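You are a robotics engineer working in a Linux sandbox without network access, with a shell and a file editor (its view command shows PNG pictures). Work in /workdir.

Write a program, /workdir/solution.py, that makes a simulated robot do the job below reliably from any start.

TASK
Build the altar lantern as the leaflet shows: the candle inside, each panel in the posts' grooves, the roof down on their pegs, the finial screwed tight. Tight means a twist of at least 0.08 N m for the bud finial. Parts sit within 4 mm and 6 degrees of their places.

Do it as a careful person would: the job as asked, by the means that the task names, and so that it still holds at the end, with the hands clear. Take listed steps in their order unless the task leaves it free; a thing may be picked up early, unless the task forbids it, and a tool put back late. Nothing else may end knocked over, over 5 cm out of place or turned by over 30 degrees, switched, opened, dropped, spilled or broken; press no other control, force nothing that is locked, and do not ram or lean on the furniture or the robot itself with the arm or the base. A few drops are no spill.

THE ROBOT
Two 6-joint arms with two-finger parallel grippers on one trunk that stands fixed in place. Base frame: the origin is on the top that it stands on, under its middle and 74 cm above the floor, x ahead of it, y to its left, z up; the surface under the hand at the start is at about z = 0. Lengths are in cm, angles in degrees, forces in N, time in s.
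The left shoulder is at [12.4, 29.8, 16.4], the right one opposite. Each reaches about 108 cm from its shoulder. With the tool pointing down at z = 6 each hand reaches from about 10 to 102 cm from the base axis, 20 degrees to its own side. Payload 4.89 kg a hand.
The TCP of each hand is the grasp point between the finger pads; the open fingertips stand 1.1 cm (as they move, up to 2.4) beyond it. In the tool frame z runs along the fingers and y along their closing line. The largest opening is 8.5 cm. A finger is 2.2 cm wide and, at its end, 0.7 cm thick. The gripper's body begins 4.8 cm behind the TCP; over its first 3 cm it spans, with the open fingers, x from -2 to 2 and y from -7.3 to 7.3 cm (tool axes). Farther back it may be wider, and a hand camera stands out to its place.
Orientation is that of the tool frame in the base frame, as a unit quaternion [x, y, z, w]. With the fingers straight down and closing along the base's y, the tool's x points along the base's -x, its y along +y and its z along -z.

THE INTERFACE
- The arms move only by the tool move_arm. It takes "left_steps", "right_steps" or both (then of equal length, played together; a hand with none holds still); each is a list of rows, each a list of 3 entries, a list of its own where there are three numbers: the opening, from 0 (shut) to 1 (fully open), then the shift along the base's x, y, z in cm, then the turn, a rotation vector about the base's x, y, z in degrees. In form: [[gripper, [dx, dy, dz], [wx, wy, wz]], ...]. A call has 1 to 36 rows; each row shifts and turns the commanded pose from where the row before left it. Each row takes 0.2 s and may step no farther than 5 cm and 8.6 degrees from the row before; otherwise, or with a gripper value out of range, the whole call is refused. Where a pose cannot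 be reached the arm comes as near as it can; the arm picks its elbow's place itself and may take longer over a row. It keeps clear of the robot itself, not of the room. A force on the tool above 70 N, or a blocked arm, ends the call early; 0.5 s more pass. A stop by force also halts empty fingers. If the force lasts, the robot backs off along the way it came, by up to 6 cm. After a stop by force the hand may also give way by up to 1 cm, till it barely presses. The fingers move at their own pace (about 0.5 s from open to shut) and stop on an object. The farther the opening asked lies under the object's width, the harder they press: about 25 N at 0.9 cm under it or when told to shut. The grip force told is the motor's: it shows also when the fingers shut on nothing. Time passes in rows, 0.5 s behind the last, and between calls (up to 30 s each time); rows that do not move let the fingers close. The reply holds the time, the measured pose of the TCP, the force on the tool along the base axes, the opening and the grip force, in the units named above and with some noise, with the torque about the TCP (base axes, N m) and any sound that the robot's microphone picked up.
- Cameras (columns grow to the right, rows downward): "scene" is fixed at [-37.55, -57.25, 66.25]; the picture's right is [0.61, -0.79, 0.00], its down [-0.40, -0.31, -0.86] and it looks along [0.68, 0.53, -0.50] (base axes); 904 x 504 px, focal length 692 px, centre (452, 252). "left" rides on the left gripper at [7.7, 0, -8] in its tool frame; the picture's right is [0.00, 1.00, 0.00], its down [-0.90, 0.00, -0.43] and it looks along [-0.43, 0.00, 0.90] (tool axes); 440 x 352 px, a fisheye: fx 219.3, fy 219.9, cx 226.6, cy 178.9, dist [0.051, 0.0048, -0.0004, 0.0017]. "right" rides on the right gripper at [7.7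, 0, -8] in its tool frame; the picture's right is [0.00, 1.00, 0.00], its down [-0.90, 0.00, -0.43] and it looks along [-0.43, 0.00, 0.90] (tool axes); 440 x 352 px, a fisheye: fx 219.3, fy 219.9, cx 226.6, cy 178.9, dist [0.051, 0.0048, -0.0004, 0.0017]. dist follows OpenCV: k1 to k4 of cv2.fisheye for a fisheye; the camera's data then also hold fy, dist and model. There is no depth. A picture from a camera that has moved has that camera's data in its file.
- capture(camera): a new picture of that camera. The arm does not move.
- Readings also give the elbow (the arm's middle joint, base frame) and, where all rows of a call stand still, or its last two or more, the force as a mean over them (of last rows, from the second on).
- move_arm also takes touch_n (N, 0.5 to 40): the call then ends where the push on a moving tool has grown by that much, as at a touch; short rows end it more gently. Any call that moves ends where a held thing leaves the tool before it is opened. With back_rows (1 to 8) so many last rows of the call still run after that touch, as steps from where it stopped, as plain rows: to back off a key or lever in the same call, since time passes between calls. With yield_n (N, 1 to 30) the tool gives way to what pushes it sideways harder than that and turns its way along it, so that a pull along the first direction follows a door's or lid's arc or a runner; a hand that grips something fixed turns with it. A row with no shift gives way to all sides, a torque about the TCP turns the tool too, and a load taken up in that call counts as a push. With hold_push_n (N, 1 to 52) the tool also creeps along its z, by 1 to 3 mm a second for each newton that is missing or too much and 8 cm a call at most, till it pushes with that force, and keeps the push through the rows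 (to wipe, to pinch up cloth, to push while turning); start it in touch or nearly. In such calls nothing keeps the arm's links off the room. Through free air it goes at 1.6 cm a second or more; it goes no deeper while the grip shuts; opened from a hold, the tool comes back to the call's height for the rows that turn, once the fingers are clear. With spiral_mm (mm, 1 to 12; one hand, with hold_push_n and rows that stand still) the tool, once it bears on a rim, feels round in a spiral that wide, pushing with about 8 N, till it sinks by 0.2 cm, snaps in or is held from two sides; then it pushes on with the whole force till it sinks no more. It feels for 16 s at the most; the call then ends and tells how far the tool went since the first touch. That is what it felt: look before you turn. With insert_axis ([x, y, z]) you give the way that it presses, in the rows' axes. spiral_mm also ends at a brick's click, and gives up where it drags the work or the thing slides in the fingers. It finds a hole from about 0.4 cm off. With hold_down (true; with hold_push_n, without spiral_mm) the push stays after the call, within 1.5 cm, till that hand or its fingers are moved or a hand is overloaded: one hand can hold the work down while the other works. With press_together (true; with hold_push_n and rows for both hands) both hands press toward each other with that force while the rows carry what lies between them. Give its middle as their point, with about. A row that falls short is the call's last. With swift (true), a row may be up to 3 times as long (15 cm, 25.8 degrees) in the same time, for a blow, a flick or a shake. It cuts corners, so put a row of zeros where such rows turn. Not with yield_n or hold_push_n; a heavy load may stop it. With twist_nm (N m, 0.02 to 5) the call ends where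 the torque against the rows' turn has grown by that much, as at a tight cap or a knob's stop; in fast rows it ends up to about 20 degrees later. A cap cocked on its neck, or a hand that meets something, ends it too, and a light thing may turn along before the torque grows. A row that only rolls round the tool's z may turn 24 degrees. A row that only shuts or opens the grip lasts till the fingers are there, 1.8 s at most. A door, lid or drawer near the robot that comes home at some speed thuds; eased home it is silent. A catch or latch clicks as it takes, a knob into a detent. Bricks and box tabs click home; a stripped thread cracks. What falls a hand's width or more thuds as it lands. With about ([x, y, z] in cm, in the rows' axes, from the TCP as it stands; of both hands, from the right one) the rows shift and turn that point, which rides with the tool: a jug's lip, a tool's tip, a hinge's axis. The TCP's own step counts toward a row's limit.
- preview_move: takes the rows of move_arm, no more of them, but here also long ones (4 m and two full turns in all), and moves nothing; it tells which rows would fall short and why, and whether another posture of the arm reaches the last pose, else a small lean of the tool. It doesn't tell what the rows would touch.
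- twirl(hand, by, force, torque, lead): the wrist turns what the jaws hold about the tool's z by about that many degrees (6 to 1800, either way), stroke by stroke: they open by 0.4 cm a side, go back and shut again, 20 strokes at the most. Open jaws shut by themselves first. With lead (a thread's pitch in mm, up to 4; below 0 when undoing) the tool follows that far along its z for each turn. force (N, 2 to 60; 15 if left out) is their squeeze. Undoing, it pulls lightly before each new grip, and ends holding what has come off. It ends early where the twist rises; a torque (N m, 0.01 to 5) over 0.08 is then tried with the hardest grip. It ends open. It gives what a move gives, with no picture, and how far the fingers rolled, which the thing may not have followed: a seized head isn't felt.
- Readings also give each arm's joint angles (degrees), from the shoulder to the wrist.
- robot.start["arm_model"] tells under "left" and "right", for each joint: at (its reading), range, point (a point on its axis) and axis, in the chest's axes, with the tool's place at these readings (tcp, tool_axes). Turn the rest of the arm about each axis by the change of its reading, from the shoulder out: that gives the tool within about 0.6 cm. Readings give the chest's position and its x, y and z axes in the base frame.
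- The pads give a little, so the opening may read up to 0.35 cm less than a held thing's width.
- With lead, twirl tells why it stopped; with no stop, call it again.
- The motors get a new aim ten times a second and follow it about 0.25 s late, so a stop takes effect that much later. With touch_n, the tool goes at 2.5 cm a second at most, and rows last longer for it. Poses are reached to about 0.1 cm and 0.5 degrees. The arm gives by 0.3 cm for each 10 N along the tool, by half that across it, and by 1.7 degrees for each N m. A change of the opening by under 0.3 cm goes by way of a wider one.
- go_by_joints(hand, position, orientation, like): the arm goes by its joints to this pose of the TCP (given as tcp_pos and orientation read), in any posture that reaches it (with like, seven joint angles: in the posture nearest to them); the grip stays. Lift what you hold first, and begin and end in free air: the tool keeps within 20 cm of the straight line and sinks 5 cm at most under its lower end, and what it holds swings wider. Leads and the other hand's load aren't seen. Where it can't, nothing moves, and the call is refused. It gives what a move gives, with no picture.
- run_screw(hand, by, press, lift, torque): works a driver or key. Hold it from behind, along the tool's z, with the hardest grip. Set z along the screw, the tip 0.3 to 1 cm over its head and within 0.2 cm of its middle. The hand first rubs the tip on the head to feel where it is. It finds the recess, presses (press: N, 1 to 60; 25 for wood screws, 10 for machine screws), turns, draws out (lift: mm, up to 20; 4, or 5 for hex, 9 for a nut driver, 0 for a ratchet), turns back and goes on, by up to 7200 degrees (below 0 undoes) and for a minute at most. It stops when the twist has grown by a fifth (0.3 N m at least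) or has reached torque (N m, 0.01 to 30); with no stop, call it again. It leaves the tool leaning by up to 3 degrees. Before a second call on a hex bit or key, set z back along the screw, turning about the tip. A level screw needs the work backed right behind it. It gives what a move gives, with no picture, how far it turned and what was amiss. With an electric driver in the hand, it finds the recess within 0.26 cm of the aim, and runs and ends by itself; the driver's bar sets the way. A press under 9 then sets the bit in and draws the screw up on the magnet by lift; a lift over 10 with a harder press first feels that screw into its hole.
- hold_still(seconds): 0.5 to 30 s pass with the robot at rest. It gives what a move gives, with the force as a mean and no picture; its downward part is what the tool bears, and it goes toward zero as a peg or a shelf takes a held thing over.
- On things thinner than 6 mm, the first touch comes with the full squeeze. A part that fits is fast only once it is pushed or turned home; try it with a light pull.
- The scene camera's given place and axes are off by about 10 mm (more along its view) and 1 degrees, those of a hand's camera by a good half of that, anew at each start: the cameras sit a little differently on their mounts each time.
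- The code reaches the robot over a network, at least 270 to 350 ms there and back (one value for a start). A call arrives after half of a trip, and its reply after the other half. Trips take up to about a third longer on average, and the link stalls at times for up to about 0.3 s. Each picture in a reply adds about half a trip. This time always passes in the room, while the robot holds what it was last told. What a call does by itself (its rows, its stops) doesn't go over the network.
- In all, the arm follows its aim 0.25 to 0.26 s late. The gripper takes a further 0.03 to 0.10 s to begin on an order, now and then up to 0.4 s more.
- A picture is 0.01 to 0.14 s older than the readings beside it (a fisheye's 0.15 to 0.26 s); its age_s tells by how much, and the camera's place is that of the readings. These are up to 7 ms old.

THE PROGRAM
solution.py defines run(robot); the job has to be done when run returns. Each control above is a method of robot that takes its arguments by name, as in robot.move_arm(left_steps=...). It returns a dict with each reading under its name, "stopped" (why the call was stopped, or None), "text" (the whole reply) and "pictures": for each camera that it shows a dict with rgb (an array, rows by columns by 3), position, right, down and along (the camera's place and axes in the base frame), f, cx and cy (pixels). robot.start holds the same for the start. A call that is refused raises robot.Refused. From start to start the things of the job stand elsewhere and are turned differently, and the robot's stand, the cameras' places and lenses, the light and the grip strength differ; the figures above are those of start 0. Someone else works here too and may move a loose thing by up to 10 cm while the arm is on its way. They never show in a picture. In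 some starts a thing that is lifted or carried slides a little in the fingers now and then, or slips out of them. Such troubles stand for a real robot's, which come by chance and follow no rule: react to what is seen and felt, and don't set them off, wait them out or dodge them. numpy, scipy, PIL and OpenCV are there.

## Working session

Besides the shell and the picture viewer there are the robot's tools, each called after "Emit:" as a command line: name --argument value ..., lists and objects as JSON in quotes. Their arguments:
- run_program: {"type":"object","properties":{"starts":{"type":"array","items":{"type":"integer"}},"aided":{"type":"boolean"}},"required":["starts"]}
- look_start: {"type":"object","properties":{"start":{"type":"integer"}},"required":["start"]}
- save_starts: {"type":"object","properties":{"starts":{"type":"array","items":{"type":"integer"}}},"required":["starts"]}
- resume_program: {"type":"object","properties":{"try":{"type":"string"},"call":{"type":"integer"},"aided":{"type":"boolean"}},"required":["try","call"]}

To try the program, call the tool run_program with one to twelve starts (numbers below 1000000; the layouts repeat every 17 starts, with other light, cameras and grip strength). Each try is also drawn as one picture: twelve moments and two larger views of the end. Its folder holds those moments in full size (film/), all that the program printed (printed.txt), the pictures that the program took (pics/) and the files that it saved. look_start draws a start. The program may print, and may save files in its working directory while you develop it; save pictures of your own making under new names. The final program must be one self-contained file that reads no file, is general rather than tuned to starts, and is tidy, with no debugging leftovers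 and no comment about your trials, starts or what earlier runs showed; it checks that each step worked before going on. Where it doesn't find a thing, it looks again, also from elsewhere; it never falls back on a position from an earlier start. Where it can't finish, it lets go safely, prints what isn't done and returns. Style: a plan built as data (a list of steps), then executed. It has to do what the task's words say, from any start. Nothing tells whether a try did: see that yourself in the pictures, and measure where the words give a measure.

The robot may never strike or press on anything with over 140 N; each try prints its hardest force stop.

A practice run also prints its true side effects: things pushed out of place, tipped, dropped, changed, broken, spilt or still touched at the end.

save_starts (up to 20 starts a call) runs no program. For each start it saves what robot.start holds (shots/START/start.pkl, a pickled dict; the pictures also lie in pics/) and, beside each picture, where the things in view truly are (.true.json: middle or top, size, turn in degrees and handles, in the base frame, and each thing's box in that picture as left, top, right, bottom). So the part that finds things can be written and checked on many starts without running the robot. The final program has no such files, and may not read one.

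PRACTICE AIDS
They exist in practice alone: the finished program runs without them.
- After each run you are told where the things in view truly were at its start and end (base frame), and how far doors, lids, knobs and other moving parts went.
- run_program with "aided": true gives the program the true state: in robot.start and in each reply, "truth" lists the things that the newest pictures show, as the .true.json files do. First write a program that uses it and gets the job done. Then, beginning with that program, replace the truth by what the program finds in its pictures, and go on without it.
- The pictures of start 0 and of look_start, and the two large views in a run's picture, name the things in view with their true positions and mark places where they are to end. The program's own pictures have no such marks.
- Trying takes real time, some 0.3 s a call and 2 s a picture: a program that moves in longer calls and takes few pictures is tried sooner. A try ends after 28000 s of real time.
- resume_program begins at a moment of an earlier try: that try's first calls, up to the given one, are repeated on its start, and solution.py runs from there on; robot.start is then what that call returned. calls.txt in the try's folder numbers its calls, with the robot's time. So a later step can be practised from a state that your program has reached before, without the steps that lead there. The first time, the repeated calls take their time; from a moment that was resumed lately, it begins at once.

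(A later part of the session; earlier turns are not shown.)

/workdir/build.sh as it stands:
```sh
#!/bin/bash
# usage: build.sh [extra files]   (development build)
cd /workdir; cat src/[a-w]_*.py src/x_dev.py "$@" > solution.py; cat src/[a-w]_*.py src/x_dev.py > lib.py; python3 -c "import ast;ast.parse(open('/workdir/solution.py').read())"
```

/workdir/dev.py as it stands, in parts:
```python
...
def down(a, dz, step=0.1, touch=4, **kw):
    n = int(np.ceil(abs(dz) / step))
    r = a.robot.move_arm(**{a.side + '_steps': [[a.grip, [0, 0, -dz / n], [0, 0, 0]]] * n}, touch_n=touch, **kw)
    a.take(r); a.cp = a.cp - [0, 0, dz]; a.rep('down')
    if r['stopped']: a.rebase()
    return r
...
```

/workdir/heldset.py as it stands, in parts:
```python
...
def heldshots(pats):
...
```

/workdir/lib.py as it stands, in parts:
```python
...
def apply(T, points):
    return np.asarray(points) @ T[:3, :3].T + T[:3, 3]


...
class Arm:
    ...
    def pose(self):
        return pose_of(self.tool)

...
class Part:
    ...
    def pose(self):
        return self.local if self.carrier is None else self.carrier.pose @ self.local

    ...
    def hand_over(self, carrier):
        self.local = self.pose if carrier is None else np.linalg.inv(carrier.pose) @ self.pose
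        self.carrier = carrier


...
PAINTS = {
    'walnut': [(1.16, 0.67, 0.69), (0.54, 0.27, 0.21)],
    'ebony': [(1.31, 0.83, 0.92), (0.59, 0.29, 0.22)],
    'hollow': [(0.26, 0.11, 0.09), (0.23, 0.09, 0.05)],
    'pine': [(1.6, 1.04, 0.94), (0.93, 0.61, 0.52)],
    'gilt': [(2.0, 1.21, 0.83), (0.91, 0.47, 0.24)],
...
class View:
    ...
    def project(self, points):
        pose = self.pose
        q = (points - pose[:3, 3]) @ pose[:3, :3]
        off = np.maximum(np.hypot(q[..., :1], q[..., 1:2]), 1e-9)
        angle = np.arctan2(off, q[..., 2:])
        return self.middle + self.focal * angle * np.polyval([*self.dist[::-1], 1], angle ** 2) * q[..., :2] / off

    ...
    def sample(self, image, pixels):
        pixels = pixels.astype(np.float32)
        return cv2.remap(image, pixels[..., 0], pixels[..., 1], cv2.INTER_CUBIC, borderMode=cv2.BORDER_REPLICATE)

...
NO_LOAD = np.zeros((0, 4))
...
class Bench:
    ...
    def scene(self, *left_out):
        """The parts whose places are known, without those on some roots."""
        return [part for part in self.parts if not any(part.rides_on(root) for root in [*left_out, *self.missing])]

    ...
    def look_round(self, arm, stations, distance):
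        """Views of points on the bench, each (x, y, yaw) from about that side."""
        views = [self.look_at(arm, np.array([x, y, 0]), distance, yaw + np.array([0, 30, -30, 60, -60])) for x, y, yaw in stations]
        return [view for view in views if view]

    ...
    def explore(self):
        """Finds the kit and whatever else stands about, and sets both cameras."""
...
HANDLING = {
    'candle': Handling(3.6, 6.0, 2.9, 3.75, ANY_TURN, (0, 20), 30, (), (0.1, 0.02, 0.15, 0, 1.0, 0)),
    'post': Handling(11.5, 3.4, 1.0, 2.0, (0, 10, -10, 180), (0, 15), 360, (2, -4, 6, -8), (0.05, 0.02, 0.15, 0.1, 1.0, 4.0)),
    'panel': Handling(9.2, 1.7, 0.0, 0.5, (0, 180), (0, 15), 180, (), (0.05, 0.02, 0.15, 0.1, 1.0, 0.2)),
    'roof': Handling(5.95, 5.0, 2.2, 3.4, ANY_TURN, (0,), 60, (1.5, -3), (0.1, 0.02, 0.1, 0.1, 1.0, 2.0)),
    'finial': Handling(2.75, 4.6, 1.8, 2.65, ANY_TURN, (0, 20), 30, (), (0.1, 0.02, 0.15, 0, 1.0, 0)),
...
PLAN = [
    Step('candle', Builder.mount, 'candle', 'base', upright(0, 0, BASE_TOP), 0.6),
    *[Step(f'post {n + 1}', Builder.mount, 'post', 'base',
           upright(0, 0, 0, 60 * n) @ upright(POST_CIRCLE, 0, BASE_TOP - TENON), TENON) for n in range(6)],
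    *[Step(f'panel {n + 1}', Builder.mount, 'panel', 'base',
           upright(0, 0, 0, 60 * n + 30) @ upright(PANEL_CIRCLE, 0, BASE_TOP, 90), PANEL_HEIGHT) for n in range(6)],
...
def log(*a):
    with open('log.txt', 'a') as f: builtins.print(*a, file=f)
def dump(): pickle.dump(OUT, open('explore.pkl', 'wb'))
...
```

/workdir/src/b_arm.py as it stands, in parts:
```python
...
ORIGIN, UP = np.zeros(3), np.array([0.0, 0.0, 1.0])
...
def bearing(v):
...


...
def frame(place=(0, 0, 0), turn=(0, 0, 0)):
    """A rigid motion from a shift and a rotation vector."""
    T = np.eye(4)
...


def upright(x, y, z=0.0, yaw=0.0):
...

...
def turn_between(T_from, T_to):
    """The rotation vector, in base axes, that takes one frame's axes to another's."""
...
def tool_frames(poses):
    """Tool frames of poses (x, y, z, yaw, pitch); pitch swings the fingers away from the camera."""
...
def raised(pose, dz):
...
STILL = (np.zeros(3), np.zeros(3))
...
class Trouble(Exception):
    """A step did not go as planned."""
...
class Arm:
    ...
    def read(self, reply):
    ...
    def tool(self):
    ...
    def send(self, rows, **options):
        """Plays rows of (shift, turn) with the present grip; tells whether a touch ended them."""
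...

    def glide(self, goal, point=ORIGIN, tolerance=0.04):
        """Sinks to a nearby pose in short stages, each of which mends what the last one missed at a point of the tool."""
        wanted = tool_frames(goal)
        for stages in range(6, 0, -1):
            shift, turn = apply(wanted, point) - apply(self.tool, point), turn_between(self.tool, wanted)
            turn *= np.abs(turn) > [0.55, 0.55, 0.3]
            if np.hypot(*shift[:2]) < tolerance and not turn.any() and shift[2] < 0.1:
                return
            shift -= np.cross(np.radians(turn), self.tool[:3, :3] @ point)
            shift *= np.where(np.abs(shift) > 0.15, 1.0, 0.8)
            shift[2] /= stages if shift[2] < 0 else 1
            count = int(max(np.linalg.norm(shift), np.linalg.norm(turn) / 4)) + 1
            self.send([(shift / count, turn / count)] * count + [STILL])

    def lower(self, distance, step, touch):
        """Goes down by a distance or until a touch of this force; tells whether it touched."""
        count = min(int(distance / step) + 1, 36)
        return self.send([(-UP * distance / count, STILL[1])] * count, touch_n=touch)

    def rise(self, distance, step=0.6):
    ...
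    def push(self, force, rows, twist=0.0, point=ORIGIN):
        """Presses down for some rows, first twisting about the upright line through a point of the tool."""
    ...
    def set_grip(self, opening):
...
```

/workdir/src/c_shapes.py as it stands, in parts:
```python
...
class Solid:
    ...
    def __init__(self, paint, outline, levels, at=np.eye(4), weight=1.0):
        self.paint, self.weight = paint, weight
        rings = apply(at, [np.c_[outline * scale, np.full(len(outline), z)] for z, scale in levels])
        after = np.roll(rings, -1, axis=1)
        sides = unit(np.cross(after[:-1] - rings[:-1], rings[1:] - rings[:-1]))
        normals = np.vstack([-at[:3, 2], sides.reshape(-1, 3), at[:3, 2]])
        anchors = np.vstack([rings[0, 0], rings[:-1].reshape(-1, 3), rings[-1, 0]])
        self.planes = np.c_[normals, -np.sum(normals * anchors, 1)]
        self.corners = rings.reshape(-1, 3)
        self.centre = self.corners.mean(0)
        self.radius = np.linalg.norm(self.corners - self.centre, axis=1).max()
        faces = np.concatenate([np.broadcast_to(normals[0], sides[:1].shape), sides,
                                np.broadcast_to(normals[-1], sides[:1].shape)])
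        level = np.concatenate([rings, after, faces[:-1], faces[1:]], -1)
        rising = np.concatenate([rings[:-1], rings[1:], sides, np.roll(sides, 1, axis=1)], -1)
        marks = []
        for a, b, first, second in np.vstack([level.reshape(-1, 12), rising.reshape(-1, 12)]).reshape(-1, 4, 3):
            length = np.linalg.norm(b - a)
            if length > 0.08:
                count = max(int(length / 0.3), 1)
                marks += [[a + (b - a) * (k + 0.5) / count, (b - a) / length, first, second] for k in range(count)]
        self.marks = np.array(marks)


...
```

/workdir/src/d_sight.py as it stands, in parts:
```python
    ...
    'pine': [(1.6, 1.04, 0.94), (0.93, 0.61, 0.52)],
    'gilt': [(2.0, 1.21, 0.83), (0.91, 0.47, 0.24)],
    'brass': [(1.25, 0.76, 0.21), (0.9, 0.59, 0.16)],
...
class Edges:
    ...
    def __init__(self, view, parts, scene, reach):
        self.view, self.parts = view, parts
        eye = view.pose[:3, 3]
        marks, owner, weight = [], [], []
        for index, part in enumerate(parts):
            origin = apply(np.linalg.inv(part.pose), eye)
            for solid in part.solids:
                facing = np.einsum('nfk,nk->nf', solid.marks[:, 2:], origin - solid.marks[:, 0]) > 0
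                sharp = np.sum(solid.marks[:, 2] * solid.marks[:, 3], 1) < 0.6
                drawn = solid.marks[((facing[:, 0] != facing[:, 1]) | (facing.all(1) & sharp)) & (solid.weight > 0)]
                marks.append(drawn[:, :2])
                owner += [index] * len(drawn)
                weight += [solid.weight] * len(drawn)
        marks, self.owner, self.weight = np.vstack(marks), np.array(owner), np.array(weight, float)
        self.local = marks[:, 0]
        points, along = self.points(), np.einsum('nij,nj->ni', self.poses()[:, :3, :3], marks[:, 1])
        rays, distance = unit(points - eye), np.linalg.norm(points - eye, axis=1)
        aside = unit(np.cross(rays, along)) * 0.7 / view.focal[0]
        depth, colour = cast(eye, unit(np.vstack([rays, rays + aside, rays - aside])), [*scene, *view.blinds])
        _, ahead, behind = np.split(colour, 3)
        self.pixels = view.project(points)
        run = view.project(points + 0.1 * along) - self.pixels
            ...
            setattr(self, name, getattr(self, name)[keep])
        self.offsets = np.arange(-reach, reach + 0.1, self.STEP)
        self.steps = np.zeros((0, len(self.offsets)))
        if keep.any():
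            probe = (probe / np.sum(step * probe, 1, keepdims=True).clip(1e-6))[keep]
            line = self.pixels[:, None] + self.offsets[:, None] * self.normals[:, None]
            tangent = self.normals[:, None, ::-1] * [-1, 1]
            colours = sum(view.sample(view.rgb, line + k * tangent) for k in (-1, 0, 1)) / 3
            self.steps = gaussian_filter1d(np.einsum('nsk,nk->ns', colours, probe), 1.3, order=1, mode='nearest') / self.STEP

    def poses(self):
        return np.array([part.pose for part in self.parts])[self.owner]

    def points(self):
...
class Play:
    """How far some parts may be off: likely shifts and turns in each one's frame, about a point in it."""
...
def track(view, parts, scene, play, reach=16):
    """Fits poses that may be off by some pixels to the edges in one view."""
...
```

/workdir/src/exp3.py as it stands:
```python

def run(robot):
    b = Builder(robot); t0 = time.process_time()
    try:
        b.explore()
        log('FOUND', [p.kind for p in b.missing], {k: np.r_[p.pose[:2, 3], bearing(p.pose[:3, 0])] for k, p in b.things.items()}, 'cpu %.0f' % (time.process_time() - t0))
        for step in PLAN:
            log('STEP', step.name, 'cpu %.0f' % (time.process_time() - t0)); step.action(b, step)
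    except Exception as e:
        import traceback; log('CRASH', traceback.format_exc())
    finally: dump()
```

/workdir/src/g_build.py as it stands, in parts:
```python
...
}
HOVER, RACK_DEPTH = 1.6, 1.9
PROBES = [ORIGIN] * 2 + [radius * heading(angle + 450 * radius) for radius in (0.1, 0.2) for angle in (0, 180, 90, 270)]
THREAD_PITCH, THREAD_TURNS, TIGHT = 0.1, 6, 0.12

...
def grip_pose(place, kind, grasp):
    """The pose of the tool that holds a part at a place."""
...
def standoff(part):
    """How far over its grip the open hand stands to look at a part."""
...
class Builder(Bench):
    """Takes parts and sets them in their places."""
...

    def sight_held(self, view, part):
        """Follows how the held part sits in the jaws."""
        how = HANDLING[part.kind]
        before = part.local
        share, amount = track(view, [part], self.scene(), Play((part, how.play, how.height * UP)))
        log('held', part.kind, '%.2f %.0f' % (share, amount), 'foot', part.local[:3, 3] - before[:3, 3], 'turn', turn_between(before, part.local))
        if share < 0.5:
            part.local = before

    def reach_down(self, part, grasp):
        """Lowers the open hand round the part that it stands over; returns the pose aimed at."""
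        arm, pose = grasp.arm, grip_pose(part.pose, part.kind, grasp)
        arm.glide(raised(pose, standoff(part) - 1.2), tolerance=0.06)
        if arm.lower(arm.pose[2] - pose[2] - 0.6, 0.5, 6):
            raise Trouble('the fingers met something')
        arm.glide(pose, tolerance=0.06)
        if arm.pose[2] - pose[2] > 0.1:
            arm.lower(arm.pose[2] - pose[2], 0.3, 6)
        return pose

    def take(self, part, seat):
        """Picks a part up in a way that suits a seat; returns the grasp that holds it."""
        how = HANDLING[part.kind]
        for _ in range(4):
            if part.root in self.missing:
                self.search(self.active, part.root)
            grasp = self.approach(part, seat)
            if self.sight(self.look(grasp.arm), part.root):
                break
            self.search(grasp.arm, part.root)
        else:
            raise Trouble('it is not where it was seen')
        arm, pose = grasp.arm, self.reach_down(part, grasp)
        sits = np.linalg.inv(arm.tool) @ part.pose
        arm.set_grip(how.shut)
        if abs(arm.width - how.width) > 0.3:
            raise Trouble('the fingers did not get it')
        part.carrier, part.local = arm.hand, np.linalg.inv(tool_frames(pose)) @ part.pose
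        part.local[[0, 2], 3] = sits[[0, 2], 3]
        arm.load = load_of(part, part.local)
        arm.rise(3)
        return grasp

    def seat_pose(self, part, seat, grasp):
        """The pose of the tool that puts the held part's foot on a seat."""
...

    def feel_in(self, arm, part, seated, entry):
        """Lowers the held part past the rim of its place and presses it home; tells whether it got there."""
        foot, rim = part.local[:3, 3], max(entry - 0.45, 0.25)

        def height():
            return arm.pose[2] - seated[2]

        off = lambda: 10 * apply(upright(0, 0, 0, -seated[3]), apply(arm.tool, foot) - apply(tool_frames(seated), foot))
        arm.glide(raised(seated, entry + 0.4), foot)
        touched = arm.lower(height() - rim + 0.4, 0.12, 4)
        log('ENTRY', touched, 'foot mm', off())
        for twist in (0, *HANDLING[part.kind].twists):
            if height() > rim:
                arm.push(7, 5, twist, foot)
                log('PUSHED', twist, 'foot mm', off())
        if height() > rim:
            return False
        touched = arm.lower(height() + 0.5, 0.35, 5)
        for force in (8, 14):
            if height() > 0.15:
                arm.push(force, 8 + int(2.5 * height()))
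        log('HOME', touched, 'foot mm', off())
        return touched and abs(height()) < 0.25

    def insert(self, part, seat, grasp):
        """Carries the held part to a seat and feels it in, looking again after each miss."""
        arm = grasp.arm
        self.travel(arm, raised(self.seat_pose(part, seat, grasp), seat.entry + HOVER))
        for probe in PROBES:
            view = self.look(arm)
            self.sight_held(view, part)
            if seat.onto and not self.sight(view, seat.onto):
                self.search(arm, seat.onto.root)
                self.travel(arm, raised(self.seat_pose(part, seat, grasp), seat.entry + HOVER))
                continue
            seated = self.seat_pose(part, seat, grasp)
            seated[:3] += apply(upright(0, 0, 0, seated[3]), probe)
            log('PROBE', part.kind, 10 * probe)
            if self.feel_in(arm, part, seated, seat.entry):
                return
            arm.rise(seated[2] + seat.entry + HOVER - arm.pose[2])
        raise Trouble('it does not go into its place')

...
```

View /workdir/view/a.png

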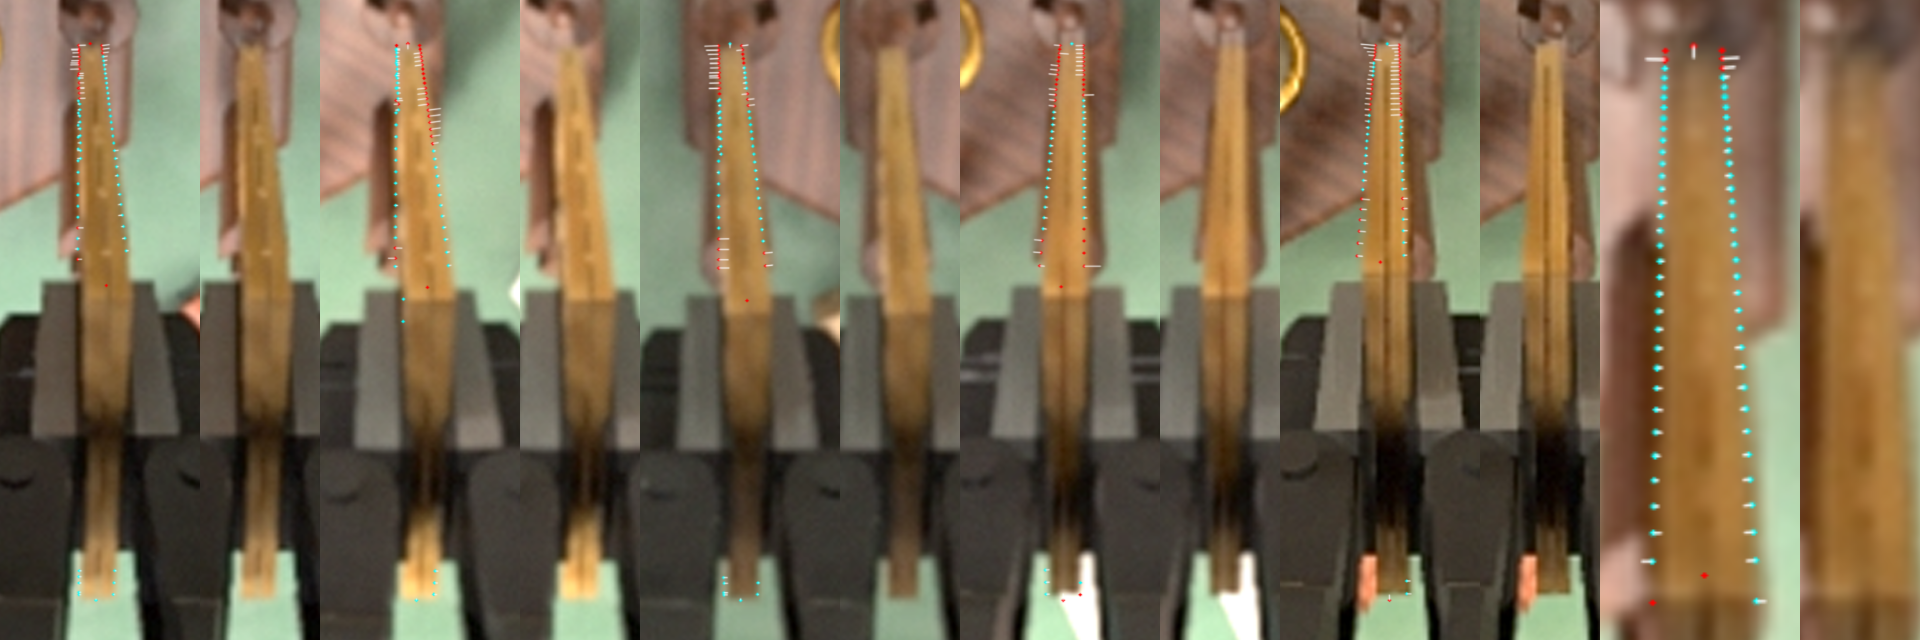

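```bash
cd /workdir; python3 - <<'EOF'
p='src/c_shapes.py'; s=open(p).read()
s=s.replace("count = max(int(length / 0.3), 1)","count = max(int(length / 0.3), 4 if len(outline) == 4 and length > 0.4 else 1)")
open(p,'w').write(s)
p='src/d_sight.py'; s=open(p).read()
s=s.replace("""        marks, owner, weight = [], [], []""","""        marks, owner, weight, crease = [], [], [], []""")
s=s.replace("""                drawn = solid.marks[((facing[:, 0] != facing[:, 1]) | (facing.all(1) & sharp)) & (solid.weight > 0)]
                marks.append(drawn[:, :2])
                owner += [index] * len(drawn)
                weight += [solid.weight] * len(drawn)
""","""                drawn = ((facing[:, 0] != facing[:, 1]) | (facing.all(1) & sharp)) & (solid.weight > 0)
                marks.append(solid.marks[drawn, :2])
                crease += [*facing.all(1)[drawn]]
                owner += [index] * drawn.sum()
                weight += [solid.weight] * drawn.sum()
""")
s=s.replace("""mode='nearest') / self.STEP
""","""mode='nearest') / self.STEP
            # In the hand's shade a top may be darker than its sides.
            shaded = (np.array(crease) & (distance < 14))[keep]
            self.steps[shaded] = np.abs(self.steps[shaded])
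""")
open(p,'w').write(s)
EOF
./build.sh src/exp3.py; cat > t.py <<'EOF'
from heldset import *
seen={}
for s in heldshots(['019']):
    st=s.tag.split('#')[0]; p=s.held; k=(st,p.kind); seen[k]=seen.get(k,0)+1
    if seen[k]>(3 if p.kind=='panel' else 1): continue
    how=HANDLING[p.kind]; before=p.local.copy(); out=[]; t0=time.time()
    for sl in np.arange(-1.2,2.5,0.4):
        p.local=before@frame((0,0,-sl))
        sh,am=track(s.view,[p],s.scene,Play((p,how.play,how.height*UP)))
        e=s.err(); out.append(f"{sh:.2f}/{-e[2]:+.1f}" + ('*' if abs(e[2])<0.2 else ' '))
    print(s.tag.ljust(6),p.kind[:3],' '.join(out),'%.1fs'%(time.time()-t0))
EOF
OMP_NUM_THREADS=1 python3 t.py | sort -k2,2 -s
```

```text
34#36  can 0.29/-1.2  0.60/-0.2* 0.67/-0.1* 0.72/-0.1* 0.51/+0.1* 0.41/+0.7  0.34/+1.2  0.58/+1.7  0.48/+2.0  0.50/+2.3  0.6s
35#31  can 0.17/-1.2  0.63/-0.2* 0.65/-0.1* 0.70/-0.1* 0.53/+0.1* 0.39/+0.8  0.38/+1.2  0.41/+1.8  0.39/+2.0  0.44/+2.4  0.5s
37#31  can 0.34/-0.6  0.84/-0.2* 0.84/-0.2* 0.84/-0.1* 0.82/-0.1* 0.36/+0.8  0.38/+1.2  0.37/+1.6  0.40/+2.0  0.42/+2.4  0.6s
39#31  can 0.33/-1.1  0.69/-0.1* 0.70/-0.1* 0.69/-0.0* 0.61/+0.1* 0.32/+0.8  0.39/+1.3  0.52/+1.6  0.43/+2.0  0.45/+2.4  0.4s
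40#31  can 0.14/-1.2  0.69/-0.2* 0.70/-0.1* 0.70/-0.1* 0.73/-0.1* 0.56/+1.0  0.53/+1.2  0.59/+1.4  0.45/+2.0  0.45/+2.4  0.4s
41#31  can 0.26/-1.2  0.53/-0.4  0.61/-0.2  0.51/-0.1* 0.48/-0.0* 0.30/+0.9  0.42/+1.3  0.41/+1.6  0.30/+2.0  0.22/+2.4  0.7s
34#78  fin 0.01/-1.2  0.76/-0.2  0.79/-0.2* 0.77/-0.2* 0.77/-0.1* 0.62/-0.1* 0.18/+1.1  0.19/+1.5  0.17/+2.1  0.19/+2.3  0.7s
35#73  fin 0.01/-1.2  0.77/-0.1* 0.79/-0.1* 0.75/-0.0* 0.72/-0.0* 0.71/+0.0* 0.15/+1.2  0.15/+1.6  0.16/+2.1  0.18/+2.4  0.6s
37#76  fin 0.05/-1.0  0.70/-0.3  0.75/-0.2  0.73/-0.2* 0.72/-0.1* 0.27/+0.3  0.10/+1.1  0.13/+1.5  0.17/+2.1  0.11/+2.4  0.6s
39#74  fin 0.32/-1.2  0.82/-0.1* 0.75/-0.1* 0.75/-0.1* 0.72/-0.0* 0.53/+0.1* 0.20/+1.2  0.22/+1.5  0.19/+2.0  0.17/+2.3  0.5s
40#74  fin 0.25/-1.3  0.65/-0.1* 0.64/-0.1* 0.64/-0.1* 0.67/-0.1* 0.70/-0.0* 0.20/+1.1  0.10/+1.7  0.16/+2.0  0.21/+2.4  0.7s
34#57  pan 0.60/-1.2  0.62/-0.8  0.72/-0.1* 0.77/-0.0* 0.76/+0.0* 0.67/+0.8  0.61/+1.2  0.62/+1.6  0.64/+2.0  0.66/+2.4  0.8s
34#60  pan 0.68/-1.2  0.73/-0.8  0.80/-0.4  0.86/-0.0* 0.86/+0.0* 0.79/+0.7  0.77/+1.1  0.67/+1.5  0.70/+2.0  0.69/+2.4  0.9s
34#63  pan 0.60/-1.0  0.61/-1.0  0.75/-0.3  0.80/+0.1* 0.81/+0.1* 0.71/+0.7  0.56/+1.1  0.53/+1.6  0.56/+2.0  0.57/+2.4  0.8s
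35#52  pan 0.52/-1.1  0.58/-0.8  0.67/-0.3  0.68/+0.0* 0.70/+0.1* 0.55/+0.8  0.52/+1.2  0.49/+1.6  0.49/+2.0  0.44/+2.4  0.9s
35#55  pan 0.46/-1.2  0.42/-0.8  0.51/-0.3  0.55/+0.1* 0.56/+0.1* 0.45/+0.8  0.45/+1.1  0.45/+1.6  0.38/+2.0  0.36/+2.4  0.9s
35#58  pan 0.66/-1.1  0.69/-0.7  0.76/-0.3  0.78/+0.0* 0.78/+0.1* 0.68/+0.7  0.59/+1.2  0.59/+1.6  0.56/+2.0  0.51/+2.4  0.9s
37#55  pan 0.49/-1.2  0.54/-0.7  0.60/-0.3  0.64/+0.1* 0.65/+0.2* 0.53/+0.8  0.50/+1.2  0.51/+1.6  0.50/+2.0  0.52/+2.4  1.0s
37#58  pan 0.46/-1.2  0.47/-0.8  0.54/-0.3  0.57/-0.1* 0.55/+0.3  0.53/+0.8  0.53/+1.2  0.52/+1.6  0.52/+2.0  0.52/+2.4  1.0s
37#61  pan 0.52/-1.2  0.51/-0.8  0.58/-0.3  0.56/-0.2  0.57/+0.3  0.57/+0.7  0.46/+1.2  0.53/+1.6  0.50/+2.0  0.51/+2.4  0.8s
39#53  pan 0.45/-1.1  0.49/-0.8  0.62/-0.2  0.65/+0.1* 0.64/+0.2* 0.52/+0.8  0.57/+1.2  0.53/+1.6  0.52/+2.0  0.54/+2.4  0.7s
39#56  pan 0.42/-1.2  0.47/-0.8  0.58/-0.3  0.57/-0.1* 0.58/+0.2* 0.53/+0.8  0.55/+1.2  0.53/+1.6  0.55/+2.0  0.53/+2.4  0.7s
39#59  pan 0.50/-1.2  0.54/-0.8  0.64/-0.3  0.69/+0.0* 0.69/+0.1* 0.59/+0.8  0.60/+1.2  0.63/+1.6  0.63/+2.0  0.63/+2.4  0.7s
40#53  pan 0.47/-1.1  0.49/-0.8  0.55/-0.2  0.60/+0.1* 0.59/+0.1* 0.53/+0.8  0.50/+1.2  0.52/+1.6  0.54/+2.0  0.45/+2.4  0.8s
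40#56  pan 0.44/-1.2  0.44/-0.8  0.53/-0.3  0.53/-0.1* 0.51/+0.3  0.53/+0.8  0.53/+1.2  0.52/+1.6  0.51/+2.0  0.49/+2.4  0.9s
40#59  pan 0.54/-1.2  0.52/-0.8  0.71/-0.1* 0.68/-0.0* 0.59/+0.4  0.55/+0.8  0.50/+1.2  0.50/+1.6  0.50/+2.0  0.54/+2.4  0.8s
41#52  pan 0.75/-2.4  0.83/-1.8  0.83/-1.6  0.81/-1.2  0.85/-0.8  0.91/-0.4  0.91/-0.1* 0.83/+0.4  0.85/+0.8  0.82/+1.2  0.9s
41#53  pan 0.64/-2.5  0.72/-2.0  0.71/-1.6  0.76/-1.2  0.78/-0.7  0.84/-0.3  0.84/-0.2* 0.78/+0.4  0.78/+0.8  0.76/+1.1  0.6s
41#54  pan 0.70/-2.4  0.79/-1.9  0.77/-1.6  0.74/-1.1  0.82/-0.6  0.83/-0.2  0.83/-0.1* 0.76/+0.5  0.76/+0.9  0.71/+1.3  0.6s
34#39  pos 0.67/-1.1  0.71/-0.8  0.89/-0.1* 0.90/-0.1* 0.89/-0.0* 0.77/+0.7  0.76/+1.1  0.70/+1.8  0.68/+2.1  0.68/+2.1  1.1s
35#34  pos 0.65/-1.1  0.67/-0.7  0.73/-0.2  0.76/-0.0* 0.71/+0.2  0.70/+0.8  0.69/+1.1  0.64/+1.6  0.71/+1.9  0.70/+2.2  1.4s
37#34  pos 0.64/-1.3  0.78/-0.7  0.79/-0.3  0.85/-0.1* 0.83/-0.0* 0.80/+0.7  0.75/+1.0  0.66/+1.7  0.67/+2.0  0.66/+2.1  1.3s
39#34  pos 0.65/-1.3  0.67/-0.9  0.74/-0.2* 0.76/-0.1* 0.70/+0.3  0.71/+0.7  0.72/+1.1  0.66/+1.6  0.67/+1.9  0.68/+2.2  1.1s
40#34  pos 0.66/-1.5  0.71/-0.7  0.81/-0.1* 0.82/-0.1* 0.76/+0.4  0.72/+0.7  0.72/+1.1  0.67/+1.6  0.67/+1.9  0.63/+2.3  1.2s
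41#34  pos 0.71/-1.1  0.74/-0.7  0.78/-0.4  0.87/+0.0* 0.87/+0.1* 0.79/+0.7  0.77/+1.1  0.69/+1.6  0.70/+2.0  0.70/+2.2  1.4s
34#75  roo 0.36/-0.9  0.88/-0.1* 0.88/-0.1* 0.88/-0.1* 0.88/-0.1* 0.87/-0.1* 0.20/+0.9  0.21/+1.4  0.16/+1.7  0.18/+2.3  1.5s
35#70  roo 0.31/-1.0  0.83/-0.1* 0.83/-0.1* 0.83/-0.0* 0.83/-0.0* 0.83/-0.0* 0.36/+0.8  0.18/+1.3  0.22/+1.9  0.21/+2.3  1.5s
37#73  roo 0.42/-0.9  0.77/-0.1* 0.79/-0.1* 0.79/-0.1* 0.78/-0.0* 0.78/-0.0* 0.41/+0.5  0.20/+1.5  0.21/+1.9  0.23/+2.3  1.2s
39#71  roo 0.41/-1.2  0.85/-0.1* 0.85/-0.1* 0.87/-0.1* 0.87/-0.1* 0.87/-0.1* 0.36/+1.1  0.35/+1.5  0.40/+1.9  0.36/+2.3  1.3s
40#71  roo 0.41/-0.9  0.87/-0.0* 0.88/-0.0* 0.86/+0.0* 0.85/+0.0* 0.86/+0.0* 0.40/+0.8  0.23/+1.6  0.23/+2.0  0.23/+2.3  1.2s
```

```bash
cd /workdir; grep -h -A14 "^PROBE \(candle\|finial\|roof\)" runs/019*/log.txt | grep "^PROBE\|^ENTRY\|^PUSHED\|^HOME" | tr '\n' ' ' | sed 's/PROBE/\n/g; s/foot mm//g' | sort | cut -c1-200; grep -h TWIRL runs/019_start3[47]/log.txt | cut -c1-110; cat > t.py <<'EOF'
from heldset import *
import lib
S=[s for s in heldshots(['019']) if s.held.kind=='panel' and not s.tag.startswith('41')]
C=[]
for s in S:
    p=s.held; sg=np.sign(apply(np.linalg.inv(p.pose),s.view.pose[:3,3])[0])
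    C.append(s.view.sample(s.view.rgb,s.view.project(apply(p.pose,[[[sg*2.88,y,z] for z in (1,3,5,8)] for y in (-0.12,0.12)]))).mean(0))
print(np.median(C,0), np.std(C,0))
for side in ((0.91,0.47,0.24),(1.1,0.62,0.3),(1.3,0.72,0.36)):
    lib.PAINTS['gilt'][1]=side; R=[]
    for s in S:
        p=s.held; before=p.local.copy(); how=HANDLING['panel']; r=[]
        for sl in (0,0.8,1.2,1.6,2.0):
            p.local=before@frame((0,0,-sl)); r.append(track(s.view,[p],s.scene,Play((p,how.play,how.height*UP)))[0])
        p.local=before; R.append((r[0],r[0]-max(r[1:])))
    R=np.array(R); print(side,R[:,0].mean(),R[:,0].min(),np.sort(R[:,1])[:8])
EOF
OMP_NUM_THREADS=1 python3 t.py
```

```text
 candle [0. 0. 0.] ENTRY True  [ 0.05 -0.76  0.75] HOME True  [ 0.14 -0.8   0.65] 
 candle [0. 0. 0.] ENTRY True  [ 0.58 -0.35  0.31] HOME True  [ 0.58 -0.35  0.31] 
 candle [0. 0. 0.] ENTRY True  [-0.1   0.07  6.32] PUSHED 0  [1.07 0.5  0.92] HOME True  [1.17 0.52 1.02] 
 candle [0. 0. 0.] ENTRY True  [-0.23  0.31  7.42] PUSHED 0  [0.29 0.35 1.42] HOME True  [0.31 0.15 1.42] 
 candle [0. 0. 0.] ENTRY True  [0.22 0.23 6.42] PUSHED 0  [0.29 0.22 0.62] HOME True  [0.32 0.08 0.72] 
 candle [0. 0. 0.] ENTRY True  [0.38 0.69 6.1 ] PUSHED 0  [0.08 0.32 0.1 ] HOME True  [0.04 0.3  0.2 ] 
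 finial [0. 0. 0.] ENTRY True  [-0.04 -0.2   0.67] HOME True  [ 0.08 -0.09  0.67] 
 finial [0. 0. 0.] ENTRY True  [-0.09  0.26  0.4 ] HOME True  [-0.09  0.26  0.4 ] 
 finial [0. 0. 0.] ENTRY True  [-0.27  0.16  0.96] HOME True  [-0.45  0.24  0.96] 
 finial [0. 0. 0.] ENTRY True  [-0.28  0.11  1.25] HOME True  [-0.23  0.19  1.25] 
 finial [0. 0. 0.] ENTRY True  [-0.9  0.6  1.2] HOME True  [-0.77  0.41  1.2 ] 
 roof [0. 0. 0.] ENTRY False  [ 0.   -0.39  0.86] HOME True  [ 0.09 -0.21  0.76] 
 roof [0. 0. 0.] ENTRY False  [ 1.1  -0.65  0.56] HOME True  [ 0.83 -0.7   0.56] 
 roof [0. 0. 0.] ENTRY False  [-0.45  0.09  1.39] HOME True  [-0.09  0.07  0.69] 
 roof [0. 0. 0.] ENTRY False  [0.01 0.59 0.99] HOME True  [0.2  0.47 0.49] 
 roof [0. 0. 0.] ENTRY False  [0.06 0.35 1.58] HOME True  [0.26 0.1  0.58] 
TWIRL 1.0 [ -0.01   0.06  -0.04 180.12   0.23] None 2.5, 0.0, 81.2, 58.7, 90.0, 0.0]
TWIRL 2.0 [ -0.04  -0.06  -0.18 180.01   0.02] None 2.5, 0.0, 81.2, 58.7, 90.0, 0.0]
TWIRL 3.0 [ -0.08   0.04  -0.25 179.66  -0.34] None 2.5, 0.0, 81.2, 58.7, 90.0, 0.0]
TWIRL 4.0 [ -0.01   0.02  -0.25 179.89  -0.36] None 2.5, 0.0, 81.2, 58.7, 90.0, 0.0]
TWIRL 5.0 [ -0.04  -0.01  -0.32 179.78  -0.25] None 2.5, 0.0, 81.2, 58.7, 90.0, 0.0]
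TWIRL 5.8694444444444445 [  -0.01    0.06   -0.37 -121.83   -0.1 ] the twist at the wrist rose to the torque a
TWIRL 1.0 [ 0.1   0.09 -0.03 -0.23  0.34] None , 0.0, 101.4, 109.1, 90.0, 42.6]
TWIRL 2.0 [ 0.06 -0.08 -0.15 -0.23  0.46] None , 0.0, 101.6, 109.2, 90.4, 42.7]
TWIRL 3.0 [-0.03 -0.05 -0.22 -0.81  0.69] None , 0.0, 101.8, 109.4, 90.6, 43.3]
TWIRL 4.0 [-0.07 -0.03 -0.36 -1.15  0.24] None , 0.0, 101.6, 109.1, 90.3, 43.7]
TWIRL 5.0 [ 0.03  0.   -0.48 -1.38  0.13] None 8, 0.0, 101.3, 108.8, 90.5, 43.9]
TWIRL 5.877777777777778 [-0.05 -0.04 -0.38 57.5   0.3 ] the twist at the wrist rose to the torque asked for 58
[[1.18 0.7  0.51]
 [1.21 0.7  0.45]
 [1.26 0.71 0.43]
 [1.27 0.7  0.41]] [[0.19 0.1  0.08]
 [0.15 0.09 0.07]
 [0.17 0.1  0.07]
 [0.23 0.13 0.1 ]]
(0.91, 0.47, 0.24) 0.6631578433711817 0.5202088044680382 [-0.02 -0.02 -0.01 -0.   -0.    0.01  0.01  0.02]
(1.1, 0.62, 0.3) 0.7335714663540779 0.5169190671846408 [-0.04 -0.03 -0.03  0.01  0.02  0.03  0.03  0.04]
(1.3, 0.72, 0.36) 0.735046819148205 0.5109050788355074 [-0.05 -0.03 -0.01  0.02  0.02  0.04  0.04  0.05]
```

```bash
cd /workdir; python3 - <<'EOF'
p='src/d_sight.py'; s=open(p).read()
s=s.replace("'gilt': [(2.0, 1.21, 0.83), (0.91, 0.47, 0.24)]","'gilt': [(2.0, 1.21, 0.83), (1.15, 0.64, 0.36)]")
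open(p,'w').write(s)
p='src/b_arm.py'; s=open(p).read()
old=s[s.index("    def glide(self"):s.index("    def lower(self")]
new='''    def glide(self, goal, point=ORIGIN):
        """Sinks to a nearby pose in short stages, each of which mends what the last one missed at a point of the tool;
        tells whether a touch stopped it."""
        wanted = tool_frames(goal)
        for stages in (4, 3, 2, 1, 1, 1, 1):
            shift, turn = apply(wanted, point) - apply(self.tool, point), turn_between(self.tool, wanted)
            turn *= np.abs(turn) > [0.55, 0.55, 0.3]
            if np.hypot(*shift[:2]) < 0.05 and not turn.any() and abs(shift[2]) < 0.12:
                break
            shift -= np.cross(np.radians(turn), self.tool[:3, :3] @ point)
            shift *= np.where(np.abs(shift) > 0.15, 1.0, 0.8) / [1, 1, stages]
            count = int(max(np.linalg.norm(shift) / 0.4, np.linalg.norm(turn) / 3)) + 1
            if self.send([(shift / count, turn / count)] * count + [STILL], touch_n=6):
                return True
        return False

'''
s=s.replace(old,new)
open(p,'w').write(s)

p='src/g_build.py'; s=open(p).read()
s=s.replace("HOVER, RACK_DEPTH = 1.6, 1.9","HOVER, RACK_DEPTH = 2.2, 1.9")
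old=s[s.index("    def sight_held"):s.index("    def take(self")]
new='''    def sight_held(self, view, part):
        """Follows how the held part sits in the jaws, where it may also have slid down."""
        how = HANDLING[part.kind]
        before, trials = part.local, [(0.5, part.local)]
        for slide in SLIDES:
            part.local = before @ frame(-slide * UP)
            share, _ = track(view, [part], self.scene(), Play((part, how.play, how.height * UP)))
            trials.append((share - 0.06 * (slide > 0), part.local))
        part.local = max(trials, key=lambda trial: trial[0])[1]
        log('held', part.kind, np.array([t[0] for t in trials[1:]]), 'foot', part.local[:3, 3] - before[:3, 3], 'turn', turn_between(before, part.local))

    def reach_down(self, part, grasp):
        """Lowers the open hand round the part that it stands over; returns the pose aimed at."""
        arm, pose = grasp.arm, grip_pose(part.pose, part.kind, grasp)
        if arm.glide(raised(pose, standoff(part) - 1.2)) or arm.lower(arm.pose[2] - pose[2] - 0.8, 0.5, 6) or arm.glide(pose):
            raise Trouble('the fingers met something')
        return pose

'''
s=s.replace(old,new)
s=s.replace("THREAD_PITCH, THREAD_TURNS","SLIDES = (0, 0.5, 0.9, 1.3, 1.7, 2.1)\nTHREAD_PITCH, THREAD_TURNS")
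old=s[s.index("    def feel_in"):s.index("    def insert(self")]
new='''    def feel_in(self, arm, part, seated, entry):
        """Lowers the held part past the rim of its place and presses it home; tells whether it got there."""
        foot, rim = part.local[:3, 3], max(entry - 0.45, 0.28)

        def height():
            return arm.pose[2] - seated[2]

        off = lambda: 10 * apply(upright(0, 0, 0, -seated[3]), apply(arm.tool, foot) - apply(tool_frames(seated), foot))
        touched = arm.glide(raised(seated, entry + 0.4), foot) or arm.lower(height() - rim + 0.4, 0.12, 4)
        log('ENTRY', touched, 'foot mm', off())
        if height() > entry + 0.35:
            # It meets the rim early, so it has slid down in the jaws.
            part.local = part.local @ frame((entry - height()) * UP)
            return False
        for twist in (0, *HANDLING[part.kind].twists):
            if height() > rim:
                arm.push(7, 5, twist, foot)
                log('PUSHED', twist, 'foot mm', off())
        if height() > rim:
            return False
        touched = arm.lower(height() + 0.6, 0.35, 5)
        for force in (8, 14):
            if height() > 0.18:
                arm.push(force, 8 + int(2.5 * height()))
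        log('HOME', touched, 'foot mm', off())
        return touched and height() < max(entry / 4, 0.28)

'''
s=s.replace(old,new)
s=s.replace("arm.rise(seated[2] + seat.entry + HOVER - arm.pose[2])","arm.rise(self.seat_pose(part, seat, grasp)[2] + seat.entry + HOVER - arm.pose[2])")
s=s.replace(", tolerance=0.06)",")")
open(p,'w').write(s)
EOF
cat > src/exp3.py <<'EOF'

def run(robot):
    b = Builder(robot); t0 = time.process_time()
    try:
        b.explore()
        log('FOUND', [p.kind for p in b.missing], {k: np.r_[p.pose[:2, 3], bearing(p.pose[:3, 0])] for k, p in b.things.items()}, 'cpu %.0f' % (time.process_time() - t0))
        for step in PLAN:
            log('STEP', step.name, 'cpu %.0f' % (time.process_time() - t0)); step.action(b, step)
    except Exception as e:
        import traceback; log('CRASH', traceback.format_exc())
        if isinstance(e, Slipped):
            arm = b.active; p = [p for p in b.parts if p.carrier is arm.hand][0]; at = p.pose[:3, 3]; log('LOST AT', at)
            p.hand_over(None); b.missing.append(p); arm.load = NO_LOAD; arm.set_grip(5); arm.rise(10, 1)
            b.look_round(arm, [(*at[:2], yaw) for yaw in range(-135, 180, 90)], 42)
    finally: dump()
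EOF
./build.sh src/exp3.py
```

```text
(no output)
```

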